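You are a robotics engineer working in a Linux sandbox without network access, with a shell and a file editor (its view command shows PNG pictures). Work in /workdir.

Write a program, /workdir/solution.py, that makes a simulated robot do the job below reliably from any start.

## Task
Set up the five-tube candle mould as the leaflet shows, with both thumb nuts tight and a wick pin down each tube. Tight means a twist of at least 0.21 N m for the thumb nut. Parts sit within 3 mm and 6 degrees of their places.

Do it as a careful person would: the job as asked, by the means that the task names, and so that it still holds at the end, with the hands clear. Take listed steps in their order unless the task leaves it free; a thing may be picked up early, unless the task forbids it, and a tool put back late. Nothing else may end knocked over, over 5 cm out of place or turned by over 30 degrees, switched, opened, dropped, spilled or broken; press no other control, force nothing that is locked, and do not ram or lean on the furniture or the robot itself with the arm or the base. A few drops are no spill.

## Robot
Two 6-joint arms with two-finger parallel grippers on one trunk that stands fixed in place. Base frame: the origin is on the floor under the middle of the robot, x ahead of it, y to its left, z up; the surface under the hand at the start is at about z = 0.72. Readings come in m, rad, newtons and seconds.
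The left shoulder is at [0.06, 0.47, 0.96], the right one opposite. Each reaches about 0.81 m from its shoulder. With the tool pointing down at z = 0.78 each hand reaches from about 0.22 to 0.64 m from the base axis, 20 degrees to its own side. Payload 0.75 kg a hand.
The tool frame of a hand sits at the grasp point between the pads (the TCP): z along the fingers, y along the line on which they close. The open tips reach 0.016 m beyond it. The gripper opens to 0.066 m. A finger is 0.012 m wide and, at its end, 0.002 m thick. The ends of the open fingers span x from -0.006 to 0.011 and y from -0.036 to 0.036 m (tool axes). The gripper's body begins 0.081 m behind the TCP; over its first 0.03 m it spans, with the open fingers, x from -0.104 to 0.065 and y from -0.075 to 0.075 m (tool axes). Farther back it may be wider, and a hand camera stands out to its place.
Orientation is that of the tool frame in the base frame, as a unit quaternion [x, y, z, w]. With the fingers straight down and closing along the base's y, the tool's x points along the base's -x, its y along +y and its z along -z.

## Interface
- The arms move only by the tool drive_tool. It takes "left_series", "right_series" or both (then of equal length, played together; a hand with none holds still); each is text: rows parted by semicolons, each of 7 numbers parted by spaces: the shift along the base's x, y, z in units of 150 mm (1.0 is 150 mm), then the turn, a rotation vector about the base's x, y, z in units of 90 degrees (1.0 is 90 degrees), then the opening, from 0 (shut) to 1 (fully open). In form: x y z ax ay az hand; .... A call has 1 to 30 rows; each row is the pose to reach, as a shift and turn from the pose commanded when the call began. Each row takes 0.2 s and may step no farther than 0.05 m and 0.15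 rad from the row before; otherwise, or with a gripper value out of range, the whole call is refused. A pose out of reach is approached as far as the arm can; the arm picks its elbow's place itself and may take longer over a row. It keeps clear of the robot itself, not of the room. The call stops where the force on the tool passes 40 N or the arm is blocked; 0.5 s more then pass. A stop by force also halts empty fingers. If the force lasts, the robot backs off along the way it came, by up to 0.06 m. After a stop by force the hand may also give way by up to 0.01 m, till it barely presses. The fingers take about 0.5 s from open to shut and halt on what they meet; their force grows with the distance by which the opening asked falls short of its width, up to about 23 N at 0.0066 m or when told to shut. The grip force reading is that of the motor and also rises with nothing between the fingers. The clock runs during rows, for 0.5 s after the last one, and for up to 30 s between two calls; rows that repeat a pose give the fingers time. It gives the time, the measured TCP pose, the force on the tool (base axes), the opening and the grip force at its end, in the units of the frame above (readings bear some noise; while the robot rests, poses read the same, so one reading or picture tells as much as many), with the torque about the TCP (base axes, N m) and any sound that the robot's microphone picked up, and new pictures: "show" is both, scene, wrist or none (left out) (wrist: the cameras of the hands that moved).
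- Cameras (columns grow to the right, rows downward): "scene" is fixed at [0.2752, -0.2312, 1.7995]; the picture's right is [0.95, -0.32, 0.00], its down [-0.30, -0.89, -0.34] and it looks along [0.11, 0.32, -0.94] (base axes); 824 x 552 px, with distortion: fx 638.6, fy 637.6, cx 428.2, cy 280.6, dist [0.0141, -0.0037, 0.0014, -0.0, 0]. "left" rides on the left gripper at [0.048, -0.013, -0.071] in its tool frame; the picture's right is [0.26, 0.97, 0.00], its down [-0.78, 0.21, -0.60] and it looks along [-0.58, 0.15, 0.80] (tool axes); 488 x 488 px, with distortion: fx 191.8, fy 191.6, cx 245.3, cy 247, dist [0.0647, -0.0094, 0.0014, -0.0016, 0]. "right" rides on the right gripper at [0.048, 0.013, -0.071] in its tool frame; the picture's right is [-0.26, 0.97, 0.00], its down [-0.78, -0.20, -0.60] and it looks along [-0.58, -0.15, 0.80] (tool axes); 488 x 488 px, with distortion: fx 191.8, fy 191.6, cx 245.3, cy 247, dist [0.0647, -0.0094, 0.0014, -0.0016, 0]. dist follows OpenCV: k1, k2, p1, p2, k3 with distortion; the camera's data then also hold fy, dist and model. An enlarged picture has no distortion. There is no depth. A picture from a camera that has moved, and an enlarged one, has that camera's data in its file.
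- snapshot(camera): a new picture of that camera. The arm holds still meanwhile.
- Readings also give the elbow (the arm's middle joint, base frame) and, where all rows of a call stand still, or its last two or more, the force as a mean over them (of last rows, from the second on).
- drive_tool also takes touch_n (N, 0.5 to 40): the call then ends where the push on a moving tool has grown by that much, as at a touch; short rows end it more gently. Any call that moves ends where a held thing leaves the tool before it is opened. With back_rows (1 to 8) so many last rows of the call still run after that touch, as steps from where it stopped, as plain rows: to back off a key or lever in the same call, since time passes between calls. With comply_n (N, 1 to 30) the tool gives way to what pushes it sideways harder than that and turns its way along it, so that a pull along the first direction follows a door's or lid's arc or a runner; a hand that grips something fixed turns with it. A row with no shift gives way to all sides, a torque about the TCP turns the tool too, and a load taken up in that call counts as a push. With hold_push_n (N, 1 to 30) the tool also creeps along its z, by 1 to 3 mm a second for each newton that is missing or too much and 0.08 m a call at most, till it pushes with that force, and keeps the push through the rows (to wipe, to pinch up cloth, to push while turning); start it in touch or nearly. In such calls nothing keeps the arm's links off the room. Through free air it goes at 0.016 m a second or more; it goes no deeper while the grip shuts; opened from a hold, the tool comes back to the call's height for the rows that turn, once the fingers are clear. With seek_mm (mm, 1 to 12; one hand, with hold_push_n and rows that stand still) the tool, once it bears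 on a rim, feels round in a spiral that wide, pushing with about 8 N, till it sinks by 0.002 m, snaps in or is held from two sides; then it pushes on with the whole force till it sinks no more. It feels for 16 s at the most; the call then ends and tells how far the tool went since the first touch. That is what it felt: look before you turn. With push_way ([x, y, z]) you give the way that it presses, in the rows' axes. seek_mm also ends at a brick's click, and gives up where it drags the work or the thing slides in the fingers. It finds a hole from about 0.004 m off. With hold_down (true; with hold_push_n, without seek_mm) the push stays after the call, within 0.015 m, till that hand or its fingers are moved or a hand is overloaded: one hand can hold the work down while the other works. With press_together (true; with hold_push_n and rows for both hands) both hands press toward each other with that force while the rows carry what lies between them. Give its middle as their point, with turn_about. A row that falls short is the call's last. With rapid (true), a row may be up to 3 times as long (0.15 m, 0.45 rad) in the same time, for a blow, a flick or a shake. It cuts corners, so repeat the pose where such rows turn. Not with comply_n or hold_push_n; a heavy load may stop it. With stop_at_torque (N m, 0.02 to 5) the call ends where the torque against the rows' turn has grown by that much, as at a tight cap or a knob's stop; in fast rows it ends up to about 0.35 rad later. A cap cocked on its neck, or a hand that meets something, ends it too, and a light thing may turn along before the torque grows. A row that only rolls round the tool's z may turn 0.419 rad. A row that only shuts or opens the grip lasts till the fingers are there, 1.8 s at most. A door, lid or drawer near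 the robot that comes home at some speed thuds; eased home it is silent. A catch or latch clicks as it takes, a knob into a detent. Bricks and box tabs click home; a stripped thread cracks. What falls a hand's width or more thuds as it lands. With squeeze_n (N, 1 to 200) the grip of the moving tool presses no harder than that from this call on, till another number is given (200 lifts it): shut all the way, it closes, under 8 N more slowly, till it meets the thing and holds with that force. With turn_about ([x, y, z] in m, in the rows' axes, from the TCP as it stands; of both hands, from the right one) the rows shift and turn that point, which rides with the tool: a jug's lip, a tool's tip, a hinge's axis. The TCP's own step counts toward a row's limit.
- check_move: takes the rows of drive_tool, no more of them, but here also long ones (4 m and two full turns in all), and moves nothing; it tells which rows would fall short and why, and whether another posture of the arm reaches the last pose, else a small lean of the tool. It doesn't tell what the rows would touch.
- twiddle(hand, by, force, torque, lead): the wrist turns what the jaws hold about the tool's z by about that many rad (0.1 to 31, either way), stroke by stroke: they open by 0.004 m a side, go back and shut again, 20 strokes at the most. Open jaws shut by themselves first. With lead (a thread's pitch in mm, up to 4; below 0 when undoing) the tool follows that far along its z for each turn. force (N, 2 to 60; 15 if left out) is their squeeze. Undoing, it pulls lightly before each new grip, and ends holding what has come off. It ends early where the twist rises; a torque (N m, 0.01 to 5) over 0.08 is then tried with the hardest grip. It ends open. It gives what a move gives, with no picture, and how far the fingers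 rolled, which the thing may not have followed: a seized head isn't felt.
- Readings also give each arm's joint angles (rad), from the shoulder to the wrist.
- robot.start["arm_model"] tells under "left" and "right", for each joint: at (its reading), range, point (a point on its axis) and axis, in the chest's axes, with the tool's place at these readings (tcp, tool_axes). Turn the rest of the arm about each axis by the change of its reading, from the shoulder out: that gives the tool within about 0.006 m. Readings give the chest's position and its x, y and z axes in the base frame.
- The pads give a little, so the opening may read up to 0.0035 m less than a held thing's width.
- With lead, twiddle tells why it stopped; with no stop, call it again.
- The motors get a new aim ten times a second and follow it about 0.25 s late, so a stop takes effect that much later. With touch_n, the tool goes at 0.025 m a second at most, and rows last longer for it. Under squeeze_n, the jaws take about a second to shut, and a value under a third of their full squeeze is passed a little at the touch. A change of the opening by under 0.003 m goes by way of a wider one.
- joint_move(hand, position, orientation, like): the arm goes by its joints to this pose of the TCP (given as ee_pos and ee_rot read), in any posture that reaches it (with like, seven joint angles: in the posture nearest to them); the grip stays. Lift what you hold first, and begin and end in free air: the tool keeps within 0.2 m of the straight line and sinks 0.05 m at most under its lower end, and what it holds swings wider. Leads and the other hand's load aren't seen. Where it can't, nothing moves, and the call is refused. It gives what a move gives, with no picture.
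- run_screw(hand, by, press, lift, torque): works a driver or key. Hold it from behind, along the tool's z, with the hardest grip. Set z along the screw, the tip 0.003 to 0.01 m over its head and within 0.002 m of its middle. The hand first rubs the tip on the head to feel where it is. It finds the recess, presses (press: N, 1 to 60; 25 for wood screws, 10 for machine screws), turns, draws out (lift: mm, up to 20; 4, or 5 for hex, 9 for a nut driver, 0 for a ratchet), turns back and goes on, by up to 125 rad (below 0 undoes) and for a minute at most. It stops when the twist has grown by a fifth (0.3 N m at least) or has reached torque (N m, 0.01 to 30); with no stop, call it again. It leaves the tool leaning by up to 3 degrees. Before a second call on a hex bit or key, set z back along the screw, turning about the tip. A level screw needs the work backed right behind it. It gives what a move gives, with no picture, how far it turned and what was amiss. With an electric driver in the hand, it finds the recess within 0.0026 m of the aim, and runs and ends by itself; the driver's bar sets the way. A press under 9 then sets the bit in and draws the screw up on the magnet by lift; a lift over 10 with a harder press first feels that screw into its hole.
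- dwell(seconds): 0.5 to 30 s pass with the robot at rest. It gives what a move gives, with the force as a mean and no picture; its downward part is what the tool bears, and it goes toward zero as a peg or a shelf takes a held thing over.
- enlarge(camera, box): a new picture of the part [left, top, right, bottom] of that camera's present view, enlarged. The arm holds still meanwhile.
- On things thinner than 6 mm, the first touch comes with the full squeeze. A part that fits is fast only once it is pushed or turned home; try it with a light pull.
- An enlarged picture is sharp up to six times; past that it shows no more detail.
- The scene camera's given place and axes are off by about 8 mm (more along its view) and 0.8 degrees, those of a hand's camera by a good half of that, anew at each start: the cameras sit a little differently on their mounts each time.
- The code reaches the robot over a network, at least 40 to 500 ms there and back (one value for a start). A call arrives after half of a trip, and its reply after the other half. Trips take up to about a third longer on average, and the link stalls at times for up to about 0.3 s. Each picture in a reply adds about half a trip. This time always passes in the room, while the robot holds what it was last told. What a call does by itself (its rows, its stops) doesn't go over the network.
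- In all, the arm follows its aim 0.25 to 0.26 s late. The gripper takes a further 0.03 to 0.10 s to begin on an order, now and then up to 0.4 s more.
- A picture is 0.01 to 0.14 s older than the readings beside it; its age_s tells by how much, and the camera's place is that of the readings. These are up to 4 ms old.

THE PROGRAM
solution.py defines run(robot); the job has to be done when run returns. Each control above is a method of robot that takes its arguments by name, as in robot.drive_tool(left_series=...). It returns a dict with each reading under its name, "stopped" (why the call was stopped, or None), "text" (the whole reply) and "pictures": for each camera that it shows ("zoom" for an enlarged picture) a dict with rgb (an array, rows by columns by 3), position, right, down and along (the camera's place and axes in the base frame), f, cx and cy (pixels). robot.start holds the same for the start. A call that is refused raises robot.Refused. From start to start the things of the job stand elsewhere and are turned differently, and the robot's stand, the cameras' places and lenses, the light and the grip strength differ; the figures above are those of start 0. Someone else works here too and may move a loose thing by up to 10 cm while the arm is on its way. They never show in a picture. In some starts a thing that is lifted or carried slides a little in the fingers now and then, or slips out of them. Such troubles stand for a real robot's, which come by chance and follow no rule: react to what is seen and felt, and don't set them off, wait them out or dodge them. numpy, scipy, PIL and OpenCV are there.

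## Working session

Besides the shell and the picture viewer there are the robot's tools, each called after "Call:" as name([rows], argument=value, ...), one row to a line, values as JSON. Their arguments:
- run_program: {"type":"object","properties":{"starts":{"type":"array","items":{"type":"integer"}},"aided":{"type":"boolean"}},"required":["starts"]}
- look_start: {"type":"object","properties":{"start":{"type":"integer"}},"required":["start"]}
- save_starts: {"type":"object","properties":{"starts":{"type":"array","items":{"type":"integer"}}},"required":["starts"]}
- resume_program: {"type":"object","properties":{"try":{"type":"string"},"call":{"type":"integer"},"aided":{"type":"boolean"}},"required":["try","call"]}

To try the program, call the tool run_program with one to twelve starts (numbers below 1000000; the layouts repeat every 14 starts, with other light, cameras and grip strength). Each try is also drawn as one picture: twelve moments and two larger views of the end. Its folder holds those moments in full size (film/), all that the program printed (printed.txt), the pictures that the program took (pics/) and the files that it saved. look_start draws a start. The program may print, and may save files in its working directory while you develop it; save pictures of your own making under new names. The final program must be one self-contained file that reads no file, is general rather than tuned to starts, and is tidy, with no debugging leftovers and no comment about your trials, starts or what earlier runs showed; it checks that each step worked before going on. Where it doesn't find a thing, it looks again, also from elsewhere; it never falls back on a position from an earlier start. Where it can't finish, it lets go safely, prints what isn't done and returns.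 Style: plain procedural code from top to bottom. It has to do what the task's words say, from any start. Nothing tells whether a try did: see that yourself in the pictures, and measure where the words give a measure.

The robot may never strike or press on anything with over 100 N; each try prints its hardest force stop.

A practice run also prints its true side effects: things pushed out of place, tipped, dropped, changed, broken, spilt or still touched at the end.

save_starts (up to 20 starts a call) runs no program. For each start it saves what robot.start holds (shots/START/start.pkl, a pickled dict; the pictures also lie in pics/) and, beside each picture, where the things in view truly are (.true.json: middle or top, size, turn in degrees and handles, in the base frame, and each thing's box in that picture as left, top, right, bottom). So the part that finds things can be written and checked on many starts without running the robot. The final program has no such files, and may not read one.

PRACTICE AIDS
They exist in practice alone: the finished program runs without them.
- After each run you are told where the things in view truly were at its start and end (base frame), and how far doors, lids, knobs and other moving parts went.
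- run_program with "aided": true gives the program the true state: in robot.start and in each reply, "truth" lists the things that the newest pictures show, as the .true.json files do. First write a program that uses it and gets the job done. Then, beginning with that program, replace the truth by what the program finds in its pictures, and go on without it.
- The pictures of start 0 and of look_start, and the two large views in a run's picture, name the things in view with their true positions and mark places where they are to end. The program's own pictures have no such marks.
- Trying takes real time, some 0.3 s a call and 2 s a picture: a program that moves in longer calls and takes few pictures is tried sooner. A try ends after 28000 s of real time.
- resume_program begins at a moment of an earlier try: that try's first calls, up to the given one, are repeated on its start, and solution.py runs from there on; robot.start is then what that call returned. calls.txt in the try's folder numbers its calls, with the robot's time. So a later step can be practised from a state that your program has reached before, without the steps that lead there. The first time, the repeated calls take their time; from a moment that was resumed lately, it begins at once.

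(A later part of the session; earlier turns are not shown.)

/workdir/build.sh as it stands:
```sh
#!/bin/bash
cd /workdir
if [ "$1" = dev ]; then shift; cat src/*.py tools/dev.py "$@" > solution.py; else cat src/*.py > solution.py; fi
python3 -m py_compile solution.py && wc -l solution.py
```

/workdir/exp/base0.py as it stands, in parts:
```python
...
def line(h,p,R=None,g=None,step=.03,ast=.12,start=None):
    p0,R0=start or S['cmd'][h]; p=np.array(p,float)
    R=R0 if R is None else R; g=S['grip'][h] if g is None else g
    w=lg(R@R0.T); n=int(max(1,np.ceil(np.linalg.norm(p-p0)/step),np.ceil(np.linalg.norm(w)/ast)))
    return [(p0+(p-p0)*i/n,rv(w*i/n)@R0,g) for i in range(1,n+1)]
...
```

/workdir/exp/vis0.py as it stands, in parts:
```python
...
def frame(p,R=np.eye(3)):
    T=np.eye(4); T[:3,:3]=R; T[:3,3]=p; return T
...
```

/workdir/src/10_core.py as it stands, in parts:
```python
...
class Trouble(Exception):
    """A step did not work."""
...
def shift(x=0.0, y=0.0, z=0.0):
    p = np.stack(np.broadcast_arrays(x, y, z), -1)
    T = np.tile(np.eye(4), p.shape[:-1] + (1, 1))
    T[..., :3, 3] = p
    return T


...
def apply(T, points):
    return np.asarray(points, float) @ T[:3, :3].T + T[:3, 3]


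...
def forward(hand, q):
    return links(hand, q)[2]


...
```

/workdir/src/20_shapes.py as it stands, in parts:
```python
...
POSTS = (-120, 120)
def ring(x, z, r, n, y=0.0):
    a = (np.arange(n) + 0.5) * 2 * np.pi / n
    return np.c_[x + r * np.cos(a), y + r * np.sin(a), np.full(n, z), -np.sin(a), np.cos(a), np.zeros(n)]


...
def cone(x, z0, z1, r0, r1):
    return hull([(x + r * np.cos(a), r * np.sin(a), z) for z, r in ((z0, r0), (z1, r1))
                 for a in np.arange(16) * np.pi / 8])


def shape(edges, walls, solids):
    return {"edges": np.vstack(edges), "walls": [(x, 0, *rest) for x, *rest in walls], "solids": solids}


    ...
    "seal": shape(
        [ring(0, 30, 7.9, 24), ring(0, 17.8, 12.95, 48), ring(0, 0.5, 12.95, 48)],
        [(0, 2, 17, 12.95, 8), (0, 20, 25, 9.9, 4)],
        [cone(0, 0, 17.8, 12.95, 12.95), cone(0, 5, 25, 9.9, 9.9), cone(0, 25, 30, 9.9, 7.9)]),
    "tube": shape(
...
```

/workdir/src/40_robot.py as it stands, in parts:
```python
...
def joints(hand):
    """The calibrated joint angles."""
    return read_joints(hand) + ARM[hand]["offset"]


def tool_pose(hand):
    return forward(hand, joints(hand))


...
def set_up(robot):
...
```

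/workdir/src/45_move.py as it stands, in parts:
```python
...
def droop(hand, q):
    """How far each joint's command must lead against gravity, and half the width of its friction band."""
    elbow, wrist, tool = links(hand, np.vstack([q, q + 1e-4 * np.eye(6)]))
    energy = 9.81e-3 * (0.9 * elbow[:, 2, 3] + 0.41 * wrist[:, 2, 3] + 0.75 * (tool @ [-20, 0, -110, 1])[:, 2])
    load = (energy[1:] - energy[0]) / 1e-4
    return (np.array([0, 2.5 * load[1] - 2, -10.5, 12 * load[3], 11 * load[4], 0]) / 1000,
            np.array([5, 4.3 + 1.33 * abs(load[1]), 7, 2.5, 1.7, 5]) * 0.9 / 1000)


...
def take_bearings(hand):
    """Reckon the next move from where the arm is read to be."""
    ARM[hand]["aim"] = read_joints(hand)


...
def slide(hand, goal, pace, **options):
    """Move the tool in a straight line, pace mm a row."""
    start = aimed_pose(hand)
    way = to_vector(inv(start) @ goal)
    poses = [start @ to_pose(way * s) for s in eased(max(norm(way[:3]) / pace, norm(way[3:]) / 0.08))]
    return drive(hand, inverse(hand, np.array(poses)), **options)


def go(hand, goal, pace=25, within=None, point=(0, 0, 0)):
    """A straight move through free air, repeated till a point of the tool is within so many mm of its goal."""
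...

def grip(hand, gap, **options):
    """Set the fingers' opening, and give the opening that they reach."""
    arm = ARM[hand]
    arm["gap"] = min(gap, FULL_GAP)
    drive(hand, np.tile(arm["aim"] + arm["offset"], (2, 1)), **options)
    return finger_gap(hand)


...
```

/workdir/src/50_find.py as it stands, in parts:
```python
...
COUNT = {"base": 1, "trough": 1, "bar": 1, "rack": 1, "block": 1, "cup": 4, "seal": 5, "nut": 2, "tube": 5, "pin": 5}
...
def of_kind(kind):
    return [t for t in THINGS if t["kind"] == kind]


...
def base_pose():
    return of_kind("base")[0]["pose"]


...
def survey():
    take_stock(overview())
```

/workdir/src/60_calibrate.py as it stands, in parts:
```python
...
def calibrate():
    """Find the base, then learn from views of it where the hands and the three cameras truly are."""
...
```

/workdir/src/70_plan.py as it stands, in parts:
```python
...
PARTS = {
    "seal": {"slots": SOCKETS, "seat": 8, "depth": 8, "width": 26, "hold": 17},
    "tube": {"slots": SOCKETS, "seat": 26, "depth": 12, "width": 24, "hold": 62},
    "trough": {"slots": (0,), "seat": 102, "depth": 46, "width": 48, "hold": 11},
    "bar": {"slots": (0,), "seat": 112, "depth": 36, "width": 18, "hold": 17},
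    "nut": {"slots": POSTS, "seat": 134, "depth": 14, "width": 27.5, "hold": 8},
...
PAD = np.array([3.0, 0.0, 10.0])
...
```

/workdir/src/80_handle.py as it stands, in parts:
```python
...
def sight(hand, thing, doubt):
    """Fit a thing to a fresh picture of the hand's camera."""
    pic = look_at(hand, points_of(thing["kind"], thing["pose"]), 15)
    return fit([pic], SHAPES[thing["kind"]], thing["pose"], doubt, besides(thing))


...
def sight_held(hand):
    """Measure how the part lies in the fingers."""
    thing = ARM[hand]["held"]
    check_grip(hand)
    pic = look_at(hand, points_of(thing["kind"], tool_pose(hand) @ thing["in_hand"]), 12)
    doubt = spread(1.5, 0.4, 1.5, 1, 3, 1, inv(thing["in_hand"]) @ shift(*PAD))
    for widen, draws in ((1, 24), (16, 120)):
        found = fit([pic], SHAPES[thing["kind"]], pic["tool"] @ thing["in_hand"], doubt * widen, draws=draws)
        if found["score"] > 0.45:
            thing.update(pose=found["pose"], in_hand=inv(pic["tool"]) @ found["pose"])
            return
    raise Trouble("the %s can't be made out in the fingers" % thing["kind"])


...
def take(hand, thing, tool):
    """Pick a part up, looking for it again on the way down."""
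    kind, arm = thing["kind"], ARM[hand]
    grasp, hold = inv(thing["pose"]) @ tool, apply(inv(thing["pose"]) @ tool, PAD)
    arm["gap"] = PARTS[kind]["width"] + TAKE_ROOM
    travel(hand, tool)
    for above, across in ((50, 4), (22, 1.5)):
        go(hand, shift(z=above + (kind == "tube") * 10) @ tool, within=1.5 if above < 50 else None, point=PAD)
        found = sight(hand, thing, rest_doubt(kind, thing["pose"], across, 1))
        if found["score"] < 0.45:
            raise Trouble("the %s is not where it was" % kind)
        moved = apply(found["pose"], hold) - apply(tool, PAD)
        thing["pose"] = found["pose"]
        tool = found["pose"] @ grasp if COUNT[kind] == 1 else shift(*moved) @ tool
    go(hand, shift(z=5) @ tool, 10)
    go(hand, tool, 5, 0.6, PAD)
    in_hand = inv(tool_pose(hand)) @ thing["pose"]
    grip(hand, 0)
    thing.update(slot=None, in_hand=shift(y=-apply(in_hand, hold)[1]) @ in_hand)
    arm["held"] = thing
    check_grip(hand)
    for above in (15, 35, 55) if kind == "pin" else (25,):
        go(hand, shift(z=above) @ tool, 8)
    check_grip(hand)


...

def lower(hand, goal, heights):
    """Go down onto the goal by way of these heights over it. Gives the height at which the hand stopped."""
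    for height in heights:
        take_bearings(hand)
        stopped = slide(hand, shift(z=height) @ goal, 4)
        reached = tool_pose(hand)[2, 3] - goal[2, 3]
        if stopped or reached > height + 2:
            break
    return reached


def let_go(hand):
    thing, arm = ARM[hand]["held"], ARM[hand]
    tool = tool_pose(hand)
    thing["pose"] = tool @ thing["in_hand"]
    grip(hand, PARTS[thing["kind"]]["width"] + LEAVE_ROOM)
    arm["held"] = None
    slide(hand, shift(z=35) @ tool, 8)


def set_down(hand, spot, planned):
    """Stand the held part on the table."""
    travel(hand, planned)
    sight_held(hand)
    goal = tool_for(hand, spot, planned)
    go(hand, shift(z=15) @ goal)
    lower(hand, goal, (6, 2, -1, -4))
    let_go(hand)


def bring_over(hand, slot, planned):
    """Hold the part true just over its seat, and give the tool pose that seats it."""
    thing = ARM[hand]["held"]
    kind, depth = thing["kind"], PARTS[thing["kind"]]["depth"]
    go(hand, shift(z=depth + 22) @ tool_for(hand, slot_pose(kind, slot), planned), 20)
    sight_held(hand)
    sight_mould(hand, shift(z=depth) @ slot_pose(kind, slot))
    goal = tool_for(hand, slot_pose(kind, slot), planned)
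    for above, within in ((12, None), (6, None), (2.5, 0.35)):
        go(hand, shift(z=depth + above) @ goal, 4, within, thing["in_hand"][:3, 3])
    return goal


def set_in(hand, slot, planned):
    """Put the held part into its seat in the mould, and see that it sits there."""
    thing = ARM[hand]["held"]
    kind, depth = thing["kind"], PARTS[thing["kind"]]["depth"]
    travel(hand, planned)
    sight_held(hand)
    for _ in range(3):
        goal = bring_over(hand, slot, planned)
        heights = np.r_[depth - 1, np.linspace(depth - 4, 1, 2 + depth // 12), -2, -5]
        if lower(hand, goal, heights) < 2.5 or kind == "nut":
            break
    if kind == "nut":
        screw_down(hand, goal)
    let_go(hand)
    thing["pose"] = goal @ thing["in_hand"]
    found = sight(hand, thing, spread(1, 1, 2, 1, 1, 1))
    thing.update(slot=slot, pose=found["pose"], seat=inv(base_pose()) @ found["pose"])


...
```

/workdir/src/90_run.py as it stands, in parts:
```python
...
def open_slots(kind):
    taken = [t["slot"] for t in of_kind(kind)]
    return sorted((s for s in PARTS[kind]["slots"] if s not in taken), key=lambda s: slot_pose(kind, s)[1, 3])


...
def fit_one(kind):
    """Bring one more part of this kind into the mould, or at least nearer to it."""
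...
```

```bash
cd /workdir && python3 - <<'E'
s=open('src/45_move.py').read()
s=s.replace('np.array([5, 4.3 + 1.33 * abs(load[1]), 7, 2.5, 1.7, 5]) * 0.9 / 1000','np.array([4, 2.5 + 1.25 * abs(load[1]), 5.2, 1.2, 0.8, 3]) / 1000')
a,b=s.index('def go('),s.index('def grip(')
s=s[:a]+'''def go(hand, goal, pace=25):
    """A straight move through free air."""
    take_bearings(hand)
    stopped = slide(hand, goal, pace)
    if stopped:
        raise Trouble("the %s arm was stopped: %s" % (hand, stopped))


def level_miss(tool, goal, points):
    return (apply(goal, points) - apply(tool, points))[:, :2]


def height_over(hand, goal, points):
    return (apply(tool_pose(hand), points) - apply(goal, points))[:, 2].mean()


def step_down(hand, goal, points, height, within):
    """Sink to a height over the goal while the wrist, whose joints stick least, keeps points of the tool in line."""
    take_bearings(hand)
    q = joints(hand)
    miss = level_miss(forward(hand, q), goal, points)
    if norm(miss, axis=1).max() > within:
        J = np.array([(miss - level_miss(T, goal, points)).ravel() for T in forward(hand, q + 1e-4 * np.eye(6)[3:])]) / 1e-4
        q[3:] += 0.85 * np.linalg.solve(J @ J.T + np.diag([400, 400, 4000]), J @ miss.ravel())
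    tool = forward(hand, q)
    drop = (apply(tool, points) - apply(goal, points))[:, 2].mean() - height
    return slide(hand, shift(z=-drop * (drop > 0.7)) @ tool, 4)


def line_up(hand, goal, points, height, within):
    """Come down to a height over the goal, with points of the tool straight over their places."""
    go(hand, shift(z=height + 9) @ goal, 8)
    if norm(level_miss(tool_pose(hand), goal, points).mean(0)) > 1.8:
        go(hand, shift(z=height + 5) @ goal, 8)
    for _ in range(14):
        step_down(hand, goal, points, height, within)
        if norm(level_miss(tool_pose(hand), goal, points), axis=1).max() < within and height_over(hand, goal, points) < height + 1:
            return


def lower(hand, goal, points, heights):
    """Go down by way of these heights over the goal till something bears. Gives the height reached."""
    for height in heights:
        if step_down(hand, goal, points, height, 0.6) or height_over(hand, goal, points) > height + 2.5:
            break
    return height_over(hand, goal, points)


'''+s[b:]
open('src/45_move.py','w').write(s)

s=open('src/80_handle.py').read()
a,b=s.index('def lower('),s.index('def let_go(')
s=s[:a]+s[b:]
s=s.replace(', within=1.5 if above < 50 else None, point=PAD)',')')
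s=s.replace('''    go(hand, shift(z=5) @ tool, 10)
    go(hand, tool, 5, 0.6, PAD)
''','''    line_up(hand, tool, [PAD], 0, 0.8)
''')
s=s.replace('lower(hand, goal, (6, 2, -1, -4))','lower(hand, goal, [PAD], (8, 3, -1, -4))')
s=s.replace('''    for above, within in ((12, None), (6, None), (2.5, 0.35)):
        go(hand, shift(z=depth + above) @ goal, 4, within, thing["in_hand"][:3, 3])
''','''    line_up(hand, goal, lead_points(thing), depth + 2, 0.6 if COUNT[kind] == 1 else 0.4)
''')
s=s.replace('''def bring_over(''','''def lead_points(thing):
    """The points of the held part that enter first, in the tool's frame."""
    return apply(thing["in_hand"], [(x, 0, 0) for x in (POSTS if COUNT[thing["kind"]] == 1 else [0])])


def bring_over(''')
s=s.replace('''        heights = np.r_[depth - 1, np.linspace(depth - 4, 1, 2 + depth // 12), -2, -5]
        if lower(hand, goal, heights) < 2.5''','''        heights = np.r_[depth - 2, np.linspace(depth - 6, 0, 1 + depth // 10), -4]
        if lower(hand, goal, lead_points(thing), heights) < 2.5''')
s=s.replace('thing["pose"]), 15)','thing["pose"]), 28)').replace('thing["in_hand"]), 12)','thing["in_hand"]), 25)').replace('0.45','0.36')
open('src/80_handle.py','w').write(s)
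s=open('src/70_plan.py').read()
s=s.replace('"seat": 8, "depth": 8, "width": 26, "hold": 17','"seat": 10, "depth": 6, "width": 26, "hold": 15.5').replace('"seat": 26,','"seat": 28,')
open('src/70_plan.py','w').write(s)
s=open('src/20_shapes.py').read()
s=s.replace('[ring(0, 30, 7.9, 24), ring(0, 17.8','[ring(0, 30, 7.9, 24), ring(0, 30, 8.7, 24), ring(0, 17.8').replace('cone(0, 25, 30, 9.9, 7.9)','cone(0, 25, 30, 9.9, 8.7)')
open('src/20_shapes.py','w').write(s)
E
cat > /tmp/x.py <<'E'
def main(robot):
    set_up(robot); calibrate(); survey()
    x=base_pose()[0,3]
    for k in (['seal','seal','seal','tube','tube'] if x>380 else ['trough','bar','pin','nut']):
        if k=='tube': PARTS['tube']['slots']=[t['slot'] for t in of_kind('seal') if t['slot'] is not None]
        n=len(open_slots(k))
        for i in range(2):
            if len(open_slots(k))==n: fit_one(k)
E
./build.sh dev /tmp/x.py
```

```text
1399 solution.py
```

Call:
run_program(starts=[1,9,24,13])

```text
start 1: the program ran to its end; ended at 158 s after 77 calls; force stops 0; side effects: tm trough is still touched; picture: runs/009_start1/film.png
truly, at the start (base frame, m): mould base middle [0.341, 0.014, 0.794], turned -98.0 degrees; tip seal middle [0.43, 0.258, 0.735], turned -178.0 degrees; mould tube middle [0.392, 0.485, 0.76], turned -25.0 degrees; wick pin middle [0.442, -0.114, 0.785], turned -79.0 degrees; tip seal middle [0.464, 0.339, 0.735], turned 92.0 degrees; mould tube middle [0.467, 0.075, 0.76], turned -100.0 degrees; wick pin middle [0.452, -0.163, 0.785], turned -79.0 degrees; tip seal middle [0.666, 0.383, 0.735], turned -15.0 degrees; mould tube middle [0.285, 0.289, 0.76], turned 0.0 degrees; wick pin middle [0.461, -0.213, 0.785], turned -79.0 degrees;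 tip seal middle [0.246, 0.15, 0.735], turned 163.0 degrees; mould tube middle [0.498, 0.475, 0.76], turned 56.0 degrees; wick pin middle [0.496, -0.13, 0.785], turned -79.0 degrees; tip seal middle [0.459, 0.198, 0.735], turned -1.0 degrees; mould tube middle [0.366, 0.375, 0.76], turned 149.0 degrees; wick pin middle [0.505, -0.179, 0.785], turned -79.0 degrees
truly, at the end (base frame, m): mould base middle [0.341, 0.014, 0.794], turned -98.0 degrees; tip seal middle [0.43, 0.258, 0.735], turned -178.0 degrees; mould tube middle [0.392, 0.485, 0.76], turned -25.0 degrees; wick pin middle [0.442, -0.114, 0.785], turned -79.0 degrees; tip seal middle [0.464, 0.339, 0.735], turned 92.0 degrees; mould tube middle [0.467, 0.075, 0.76], turned -100.0 degrees; wick pin middle [0.452, -0.163, 0.785], turned -79.0 degrees; tip seal middle [0.666, 0.383, 0.735], turned -15.0 degrees; mould tube middle [0.285, 0.289, 0.76], turned 0.0 degrees; wick pin middle [0.461, -0.213, 0.785], turned -79.0 degrees; tip seal middle [0.246, 0.15, 0.735], turned 163.0 degrees; mould tube middle [0.498, 0.475, 0.76], turned 56.0 degrees; wick pin middle [0.496, -0.13, 0.785], turned -79.0 degrees; tip seal middle [0.459, 0.198, 0.735], turned -1.0 degrees; mould tube middle [0.366, 0.375, 0.76], turned 149.0 degrees; wick pin middle [0.505, -0.179, 0.785], turned -79.0 degrees
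 "solution.py", line 1224, in bring_over
    sight_mould(hand, shift(z=depth) @ slot_pose(kind, slot))
    ~~~~~~~~~~~^^^^^^^^^^^^^^^^^^^^^^^^^^^^^^^^^^^^^^^^^^^^^^
  File "solution.py", line 1351, in g
    try: r = f(*a, **k)
             ~^^^^^^^^^
  File "solution.py", line 1134, in sight_mould
    raise Trouble("the mould is not where it was")
<run_path>.Trouble: the mould is not where it was

real 163 cpu 30 sim 157

start 9: the program ran to its end; ended at 167 s after 82 calls; force stops 0; side effects: tm trough is still touched; picture: runs/009_start9/film.png
truly, at the start (base frame, m): mould base middle [0.356, -0.069, 0.794], turned -89.0 degrees; tip seal middle [0.665, 0.209, 0.735], turned 40.0 degrees; mould tube middle [0.407, 0.305, 0.76], turned -23.0 degrees; wick pin middle [0.415, -0.309, 0.785], turned -96.0 degrees; tip seal middle [0.465, 0.282, 0.735], turned 176.0 degrees; mould tube middle [0.464, 0.079, 0.76], turned 88.0 degrees; wick pin middle [0.41, -0.359, 0.785], turned -96.0 degrees; tip seal middle [0.338, 0.143, 0.735], turned 177.0 degrees; mould tube middle [0.455, -0.038, 0.76], turned 133.0 degrees; wick pin middle [0.404, -0.409, 0.785], turned -96.0 degrees; tip seal middle [0.399, 0.164, 0.735], turned 95.0 degrees; mould tube middle [0.565, 0.302, 0.76], turned -135.0 degrees; wick pin middle [0.462, -0.339, 0.785], turned -96.0 degrees; tip seal middle [0.47, 0.164, 0.735], turned -133.0 degrees; mould tube middle [0.529, 0.251, 0.76], turned 62.0 degrees; wick pin middle [0.457, -0.389, 0.785], turned -96.0 degrees
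truly, at the end (base frame, m): mould base middle [0.356, -0.069, 0.794], turned -89.0 degrees; tip seal middle [0.665, 0.209, 0.735], turned 40.0 degrees; mould tube middle [0.407, 0.305, 0.76], turned -23.0 degrees; wick pin middle [0.415, -0.309, 0.785], turned -96.0 degrees; tip seal middle [0.465, 0.282, 0.735], turned 176.0 degrees; mould tube middle [0.464, 0.079, 0.76], turned 88.0 degrees; wick pin middle [0.41, -0.359, 0.785], turned -96.0 degrees; tip seal middle [0.338, 0.143, 0.735], turned 177.0 degrees; mould tube middle [0.455, -0.038, 0.76], turned 133.0 degrees; wick pin middle [0.404, -0.409, 0.785], turned -96.0 degrees; tip seal middle [0.399, 0.164, 0.735], turned 95.0 degrees; mould tube middle [0.565, 0.302, 0.76], turned -135.0 degrees; wick pin middle [0.462, -0.339, 0.785], turned -96.0 degrees; tip seal middle [0.47, 0.164, 0.735], turned -133.0 degrees; mould tube middle [0.529, 0.251, 0.76], turned 62.0 degrees; wick pin middle [0.457, -0.389, 0.785], turned -96.0 degrees
 "solution.py", line 1224, in bring_over
    sight_mould(hand, shift(z=depth) @ slot_pose(kind, slot))
    ~~~~~~~~~~~^^^^^^^^^^^^^^^^^^^^^^^^^^^^^^^^^^^^^^^^^^^^^^
  File "solution.py", line 1351, in g
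    try: r = f(*a, **k)
             ~^^^^^^^^^
  File "solution.py", line 1134, in sight_mould
    raise Trouble("the mould is not where it was")
<run_path>.Trouble: the mould is not where it was

real 173 cpu 31 sim 166

start 24: the program ran to its end; ended at 421 s after 269 calls; force stops 0; side effects: none; picture: runs/009_start24/film.png
truly, at the start (base frame, m): mould base middle [0.387, 0.06, 0.794], turned -104.0 degrees; tip seal middle [0.248, 0.239, 0.735], turned -176.0 degrees; mould tube middle [0.475, 0.472, 0.76], turned -102.0 degrees; wick pin middle [0.517, -0.122, 0.785], turned -96.0 degrees; tip seal middle [0.395, 0.283, 0.735], turned -102.0 degrees; mould tube middle [0.603, 0.484, 0.76], turned 137.0 degrees; wick pin middle [0.512, -0.172, 0.785], turned -96.0 degrees; tip seal middle [0.455, 0.247, 0.735], turned 67.0 degrees; mould tube middle [0.74, 0.332, 0.76], turned -45.0 degrees; wick pin middle [0.507, -0.222, 0.785], turned -96.0 degrees; tip seal middle [0.401, 0.409, 0.735], turned -165.0 degrees; mould tube middle [0.542, 0.349, 0.764], turned 67.0 degrees; wick pin middle [0.564, -0.152, 0.785], turned -96.0 degrees; tip seal middle [0.739, 0.265, 0.735], turned -89.0 degrees; mould tube middle [0.331, 0.351, 0.76], turned 41.0 degrees; wick pin middle [0.559, -0.202, 0.785], turned -96.0 degrees
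truly, at the end (base frame, m): mould base middle [0.387, 0.06, 0.794], turned -104.0 degrees; tip seal middle [0.248, 0.239, 0.735], turned -176.0 degrees; mould tube middle [0.475, 0.472, 0.76], turned -102.0 degrees; wick pin middle [0.517, -0.122, 0.785], turned -96.0 degrees; tip seal middle [0.397, 0.098, 0.745], turned -127.0 degrees; mould tube middle [0.603, 0.484, 0.76], turned 137.0 degrees; tip seal middle [0.377, 0.021, 0.745], turned 3.0 degrees; mould tube middle [0.74, 0.332, 0.76], turned -45.0 degrees; tip seal middle [0.407, 0.137, 0.745], turned 75.0 degrees; mould tube middle [0.397, 0.098, 0.788], turned 31.0 degrees; wick pin middle [0.564, -0.152, 0.785], turned -96.0 degrees; tip seal middle [0.739, 0.265, 0.735], turned -89.0 degrees; mould tube middle [0.407, 0.137, 0.788], turned -24.0 degrees; pouring trough middle [0.508, 0.051, 0.731], turned -88.0 degrees; pin guide middle [0.592, 0.051, 0.731], turned -92.0 degrees; thumb nut middle [0.434, -0.233, 0.727], turned 104.0 degrees
real 447 cpu 37 sim 421

start 13: the program ran to its end; ended at 190 s after 108 calls; force stops 0; side effects: tm seal3 is still touched; picture: runs/009_start13/film.png
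truly, at the start (base frame, m): mould base middle [0.44, 0.106, 0.794], turned -97.0 degrees; tip seal middle [0.661, 0.43, 0.735], turned -25.0 degrees; mould tube middle [0.268, 0.359, 0.76], turned -126.0 degrees; wick pin middle [0.531, -0.133, 0.785], turned -72.0 degrees; tip seal middle [0.352, 0.26, 0.735], turned 103.0 degrees; mould tube middle [0.297, 0.265, 0.76], turned 147.0 degrees; wick pin middle [0.547, -0.181, 0.785], turned -72.0 degrees; tip seal middle [0.291, 0.072, 0.735], turned 123.0 degrees; mould tube middle [0.482, 0.413, 0.76], turned 100.0 degrees; wick pin middle [0.562, -0.229, 0.785], turned -72.0 degrees; tip seal middle [0.239, 0.31, 0.735], turned 78.0 degrees; mould tube middle [0.434, 0.353, 0.76], turned 175.0 degrees; wick pin middle [0.587, -0.142, 0.785], turned -72.0 degrees; tip seal middle [0.455, 0.523, 0.735], turned 161.0 degrees; mould tube middle [0.74, 0.46, 0.76], turned -75.0 degrees; wick pin middle [0.602, -0.19, 0.785], turned -72.0 degrees
truly, at the end (base frame, m): mould base middle [0.44, 0.106, 0.794], turned -97.0 degrees; tip seal middle [0.661, 0.43, 0.735], turned -25.0 degrees; mould tube middle [0.268, 0.359, 0.76], turned -126.0 degrees; wick pin middle [0.531, -0.133, 0.785], turned -72.0 degrees; tip seal middle [0.435, 0.067, 0.745], turned 46.0 degrees; mould tube middle [0.297, 0.265, 0.76], turned 147.0 degrees; wick pin middle [0.547, -0.181, 0.785], turned -72.0 degrees; tip seal middle [0.291, 0.072, 0.735], turned 123.0 degrees; mould tube middle [0.482, 0.413, 0.76], turned 100.0 degrees; wick pin middle [0.562, -0.229, 0.785], turned -72.0 degrees; tip seal middle [0.237, 0.311, 0.735], turned 79.0 degrees; mould tube middle [0.434, 0.353, 0.76], turned 175.0 degrees; wick pin middle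 [0.587, -0.142, 0.785], turned -72.0 degrees; tip seal middle [0.455, 0.523, 0.735], turned 161.0 degrees; mould tube middle [0.74, 0.46, 0.76], turned -75.0 degrees; wick pin middle [0.602, -0.19, 0.785], turned -72.0 degrees
d"], thing, way["take"])
    ~~~~^^^^^^^^^^^^^^^^^^^^^^^^^^^^^^^^^
  File "solution.py", line 1351, in g
    try: r = f(*a, **k)
             ~^^^^^^^^^
  File "solution.py", line 1179, in take
    check_grip(hand)
    ~~~~~~~~~~^^^^^^
  File "solution.py", line 1157, in check_grip
    raise Trouble("the %s is not in the fingers" % thing["kind"])
<run_path>.Trouble: the seal is not in the fingers

real 185 cpu 34 sim 189
```

```bash
cd /workdir && cat > tools/mont.py <<'E'
import sys,cv2,numpy as np
out,cols,size=sys.argv[1],int(sys.argv[2]),int(sys.argv[3]); ims=[]
for f in sys.argv[4:]:
    im=cv2.imread(f); k=size/max(im.shape[:2]); im=cv2.resize(im,None,fx=k,fy=k,interpolation=cv2.INTER_AREA)
    cv2.putText(im,f.replace('runs/','').replace('start','')[-28:],(3,im.shape[0]-6),0,.45,(0,255,255),1); ims.append(im)
H=max(i.shape[0] for i in ims); ims=[cv2.copyMakeBorder(i,0,H-i.shape[0],0,size-i.shape[1],0) for i in ims]
ims+=[ims[0]*0]*(-len(ims)%cols)
cv2.imwrite(out,np.vstack([np.hstack(ims[i:i+cols]) for i in range(0,len(ims),cols)]))
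E
grep -v 'THING\|CAL' runs/009_start13/log.txt | grep '^ *[0-9]' | tail -15 | cut -c1-150;  grep -v 'THING\|CAL' runs/009_start24/log.txt | tail -28 | cut -c1-150; sed -n '/STEP/,$p' runs/009_start1/log.txt | grep '^ *[0-9]'| grep -v 'THING\|CAL' | cut -c1-150; python3 tools/mont.py v/a.jpg 4 450 runs/009_start1/f02{3,5,6}.jpg runs/009_start9/f026.jpg $(ls runs/009_start24/f0*.jpg | tail -3) $(ls runs/009_start13/f0*.jpg | tail -1)
```

```text
  95  175.3     . dr l [235.7 306.2 763.1] e [-0.2  0.1 17.5] [ 0.  0. -0.] F [ 1. -1.  3.] Mz 0.07 g 40.1 
  96  176.4     . dr l [235.6 306.4 763. ] e [-0.1  0.2 17.4] [0. 0. 0.] F [ 1. -1.  2.] Mz 0.05 g 40.1 
  97  177.4     . dr l [235.5 306.4 763. ] e [-0.1  0.1 17.4] [0. 0. 0.] F [ 0. -0.  3.] Mz 0.04 g 40.1 
  98  178.5     . dr l [235.5 306.2 762.7] e [-0.  -0.2 17.1] [-0.  0. -0.] F [ 0. -1.  3.] Mz 0.04 g 40.1 
  99  179.6     . dr l [235.4 306.3 762.6] e [-0.1  0.1 17. ] [0. 0. 0.] F [ 0. -0.  3.] Mz 0.04 g 40.1 
 100  180.7     . dr l [235.2 306.4 762.6] e [-0.1  0.1 17. ] [ 0.  -0.  -0.1] F [ 1. -1.  3.] Mz 0.05 g 40.1 
 101  181.7     . dr l [235.1 306.4 762.5] e [-0.1 -0.  16.9] [-0. -0. -0.] F [ 0. -1.  3.] Mz 0.05 g 40.1 
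 102  182.8     . dr l [235.  306.5 762.5] e [-0.1  0.1 16.8] [0. 0. 0.] F [-0.  0.  2.] Mz 0.03 g 40.1 
 103  183.9     . dr l [234.9 306.6 762.4] e [-0.1  0.1 16.8] [0. 0. 0.] F [-0.  0.  2.] Mz 0.05 g 40.1 
 104  185.0     . dr l [234.8 306.8 762.4] e [-0.8  0.2 16.7] [0.  0.2 0.3] F [ 1. -0.  2.] Mz 0.05 g 40.1 
 105  186.0     . dr l [234.8 306.9 762.3] e [-0.8  0.2 16.7] [0.1 0.2 0.3] F [-0. -1.  2.] Mz 0.07 g 40.1 
 106  187.1     . dr l [234.7 307.  762.3] e [-0.9  0.3 16.6] [0.1 0.2 0.3] F [-2.  0.  2.] Mz 0.04 g 40.1 
 107  188.2     . dr l [234.6 307.  762.2] e [-1.   0.3 16.6] [0.1 0.3 0.3] F [0. 0. 2.] Mz 0.02 g 40.1 
 108  189.4     . dr l [235.1 307.3 762.4] e [-0.4  0.6 16.8] [0.3 0.  0.3] F [-1.  2.  6.] Mz -0.03 g 18.3 
 108  189.4 Traceback (most recent call last):
 247  397.6         fit f057 score 0.54 n 118 d [-0.9 -0.   0.  -0.   0.9 -0. ]
 247  397.6     >sight_mould left [410.8 135.1 761.2]/0
 248  397.6         fit f058 score 0.46 n 242 d [ 0.3  0.  -0.1 -0.1 -0.1 -0.1]
 249  400.1       . dr l [412.5 129.9 844. ] e [ 1.1 -2.1  2.3] [-0.1 -0.3 -0. ] F [ 0. -1.  3.] Mz 0.1 g 22.9 
 250  401.1       . dr l [411.4 131.9 837.9] e [ 0.  -0.1  0.2] [-0.1 -0.3  0.1] F [ 0. -1.  3.] Mz 0.12 g 22.9 
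 251  402.6       . dr l [411.8 132.4 832.4] e [ 0.6  0.3 -0.3] [-0. -0.  0.] F [ 1. -1.  3.] Mz 0.08 g 22.9 
 252  403.6       . dr l [411.1 132.6 831.4] e [-0.2  0.3 -1. ] [ 0.1 -0.  -0.1] F [-1. -1.  2.] Mz 0.11 g 22.9 
 253  404.6       . dr l [410.8 132.8 830.8] e [-0.4  0.6 -0.6] [0.2 0.2 0. ] F [-2.  0.  2.] Mz 0.07 g 22.9 
 254  405.5       . dr l [410.5 133.2 830.3] e [-0.7  0.9 -0.5] [ 0.2  0.2 -0. ] F [-4.  5.  2.] Mz 0.08 g 22.9 
 255  406.5       . dr l [411.1 131.6 830. ] e [-0.  -0.7 -0.4] [-0.4  0.2 -0. ] F [-1. -0.  2.] Mz 0.1 g 22.9 
 256  407.4       . dr l [411.1 132.7 830.1] e [-0.3  0.4  0.1] [ 0.1  0.1 -0.4] F [-2. -0.  0.] Mz 0.17 g 22.9 
 257  408.4       . dr l [411.1 132.8 829.9] e [-0.2  0.3 -0.2] [ 0.1  0.1 -0. ] F [-1.  0.  1.] Mz 0.13 g 22.9 
 258  409.4       . dr l [411.1 132.9 829.8] e [-0.3  0.4 -0.1] [ 0.1  0.1 -0. ] F [-1.  1.  2.] Mz 0.14 g 22.9 
 259  410.3       . dr l [411.2 132.9 829.8] e [-0.2  0.4 -0.1] [ 0.1  0.1 -0. ] F [-6.  2.  2.] Mz 0.11 g 22.9 
 260  411.3       . dr l [412.3 131.6 829.6] e [ 0.9 -0.9 -0.2] [-0.2 -0.3 -0. ] F [-0. -0.  2.] Mz 0.0 g 22.9 
 261  412.2       . dr l [412.  132.7 829.5] e [ 0.5  0.5 -0. ] [ 0.1 -0.1 -0.1] F [-1.  2.  1.] Mz 0.0 g 22.9 
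 262  413.2       . dr l [411.4 132.1 829.3] e [-0.1 -0.4 -0.2] [-0.1  0.   0.1] F [ 0. -1.  1.] Mz -0.09 g 22.9 
 263  414.1       . dr l [411.3 132.1 829.2] e [-0.1 -0.2 -0.1] [-0.1  0.   0.1] F [ 1. -2.  3.] Mz -0.02 g 22.9 
 264  415.1       . dr l [410.6 133.8 829.1] e [-0.8  1.4 -0.1] [ 0.4  0.2 -0.1] F [-3.  3.  1.] Mz 0.0 g 22.9 
 264  415.1   <bring_over [411.3 132.  818.7]/1
 264  415.1   >lower left [411.3 132.  818.7]/1 [[ 4.49 -0.41 69.43]] [10.  6.  0. -4.]
 265  416.1       . dr l [411.5 132.9 829.2] e [0.2 0.3 0.1] [ 0.1 -0.  -0. ] F [-3.  3.  2.] Mz 0.01 g 22.9 
 266  417.6       . dr l [412.  132.1 827.7] e [ 0.6 -0.5  3. ] [-0.1 -0.2 -0. ] F [-5.  4.  4.] Mz 0.02 g 22.9 
 266  417.6   <lower 9.01
 266  417.6   >let_go left
 267  418.8       . dr l [412.5 131.5 826.9] e [ 1.1 -1.1  2.2] [-0.2 -0.3 -0. ] F [-1.  1.  3.] Mz -0.04 g 30.7 
 268  421.0       . dr l [413.  131.  863.4] e [ 0.9 -1.   0.7] [-0.3 -0.3  0.1] F [ 1.  1. -6.] Mz -0.1 g 30.7 
 269  421.0     fit f059 score 0.66 n 128 d [-0.1  0.3 -0.6 -0.1  0.4  0. ]
  57  114.7 STEP trough
  57  114.7 >park right
  57  114.7 >take left trough@[541. 115. 720.] [540.8 114.8 742.1]/14
  58  134.7     . dr l [542.4 115.1 909.3] e [ 1.6  0.3 -3.4] [0.7 0.1 0.3] F [-16.  11.  -2.] Mz 0.16 g 62.0 
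  59  136.8     . dr l [542.4 114.6 795.9] e [ 1.7 -0.2  3.7] [-0.4 -0.2  0.1] F [ 2. -2.  3.] Mz 0.07 g 62.0 
  60  136.8     fit f022 score 0.64 n 270 d [-0.7 -0.2 -0.3 -0.  -0.1 -0. ]
  61  138.7     . dr l [540.6 114.1 761.8] e [-0.3  0.  -2. ] [ 0.   0.2 -0.1] F [-12.   8.   4.] Mz 0.08 g 62.0 
  62  138.7     fit f023 score 0.64 n 253 d [-0.2 -0.2  0.1 -0.  -0.1  0. ]
  63  140.6     . dr l [541.9 113.  753.1] e [ 0.7 -0.8  2.2] [-0.2 -0.3 -0.1] F [-3.  2.  4.] Mz 0.11 g 62.0 
  64  142.3     . dr l [539.5 114.3 739.7] e [-1.7  0.6 -2.2] [ 0.2  0.4 -0. ] F [-14.  10.   3.] Mz 0.08 g 62.0 
  65  143.2     . dr l [540.5 113.3 739.5] e [-0.4 -0.6 -0.3] [ 0.1  0.4 -0.1] F [-14.  10.   3.] Mz 0.1 g 62.0 
  66  144.1     . dr l [542.9 112.7 739.7] e [ 1.8 -1.   0.3] [-0.1 -0.7 -0.1] F [1. 0. 2.] Mz 0.07 g 62.0 
  67  145.0     . dr l [542.9 112.6 739.5] e [ 1.5 -1.   0. ] [-0.3 -0.5  0.1] F [ 6. -3. -0.] Mz 0.07 g 62.0 
  68  146.0     . dr l [539.8 114.  738.1] e [-1.5  0.5 -1.2] [ 0.1  0.3 -0.1] F [-2.  1.  2.] Mz 0.05 g 62.0 
  69  147.0     . dr l [540.4 114.1 738. ] e [-0.4  0.4 -0.2] [ 0. -0.  0.] F [10. -5.  3.] Mz -0.06 g 62.1 
  70  148.3     . dr l [539.7 114.2 738. ] e [-1.2  0.4 -0.1] [ 0.3  0.1 -0.1] F [-8.  6.  3.] Mz -0.04 g 47.9 
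  71  150.2     . dr l [539.2 117.4 762.1] e [-2.   3.5 -4.7] [0.5 0.7 0. ] F [11. -8. -8.] Mz -0.07 g 47.9 
  71  150.2 >set_in left 0 [341.6  10.7 843.9]/14
  72  152.7     . dr l [540.6 115.3 918.1] e [ 1.4 -2.1  4.8] [-0.5 -0.3  0.1] F [-7.  4. -5.] Mz -0.13 g 47.9 
  73  155.6     . dr l [342.  10. 911.] e [ 0.4 -0.6 -2.8] [0.1 0.  0.2] F [ 10. -12.  -2.] Mz -0.09 g 47.9 
  73  155.6   >sight_held left
  74  155.6       fit f024 score 0.61 n 233 d [ 0.4  0.2 -0.1  0.2  0.4 -0. ]
  74  155.6   >bring_over left 0 [341.6  10.7 843.9]/14
  75  156.9       . dr l [342.9  10.  911.1] e [ 1.2 -0.4  3. ] [-0.6 -0.2  0.3] F [ 1. -1.  1.] Mz 0.08 g 47.9 
  75  156.9     >sight_held left
  76  156.9         fit f025 score 0.61 n 233 d [ 0.   0.   0.   0.1  0.  -0. ]
  76  156.9     >sight_mould left [341.7  11.1 868. ]/0
  77  156.9         fit f026 score 0.00 n 0 d [0. 0. 0. 0. 0. 0.]
  77  156.9 Traceback (most recent call last):
```

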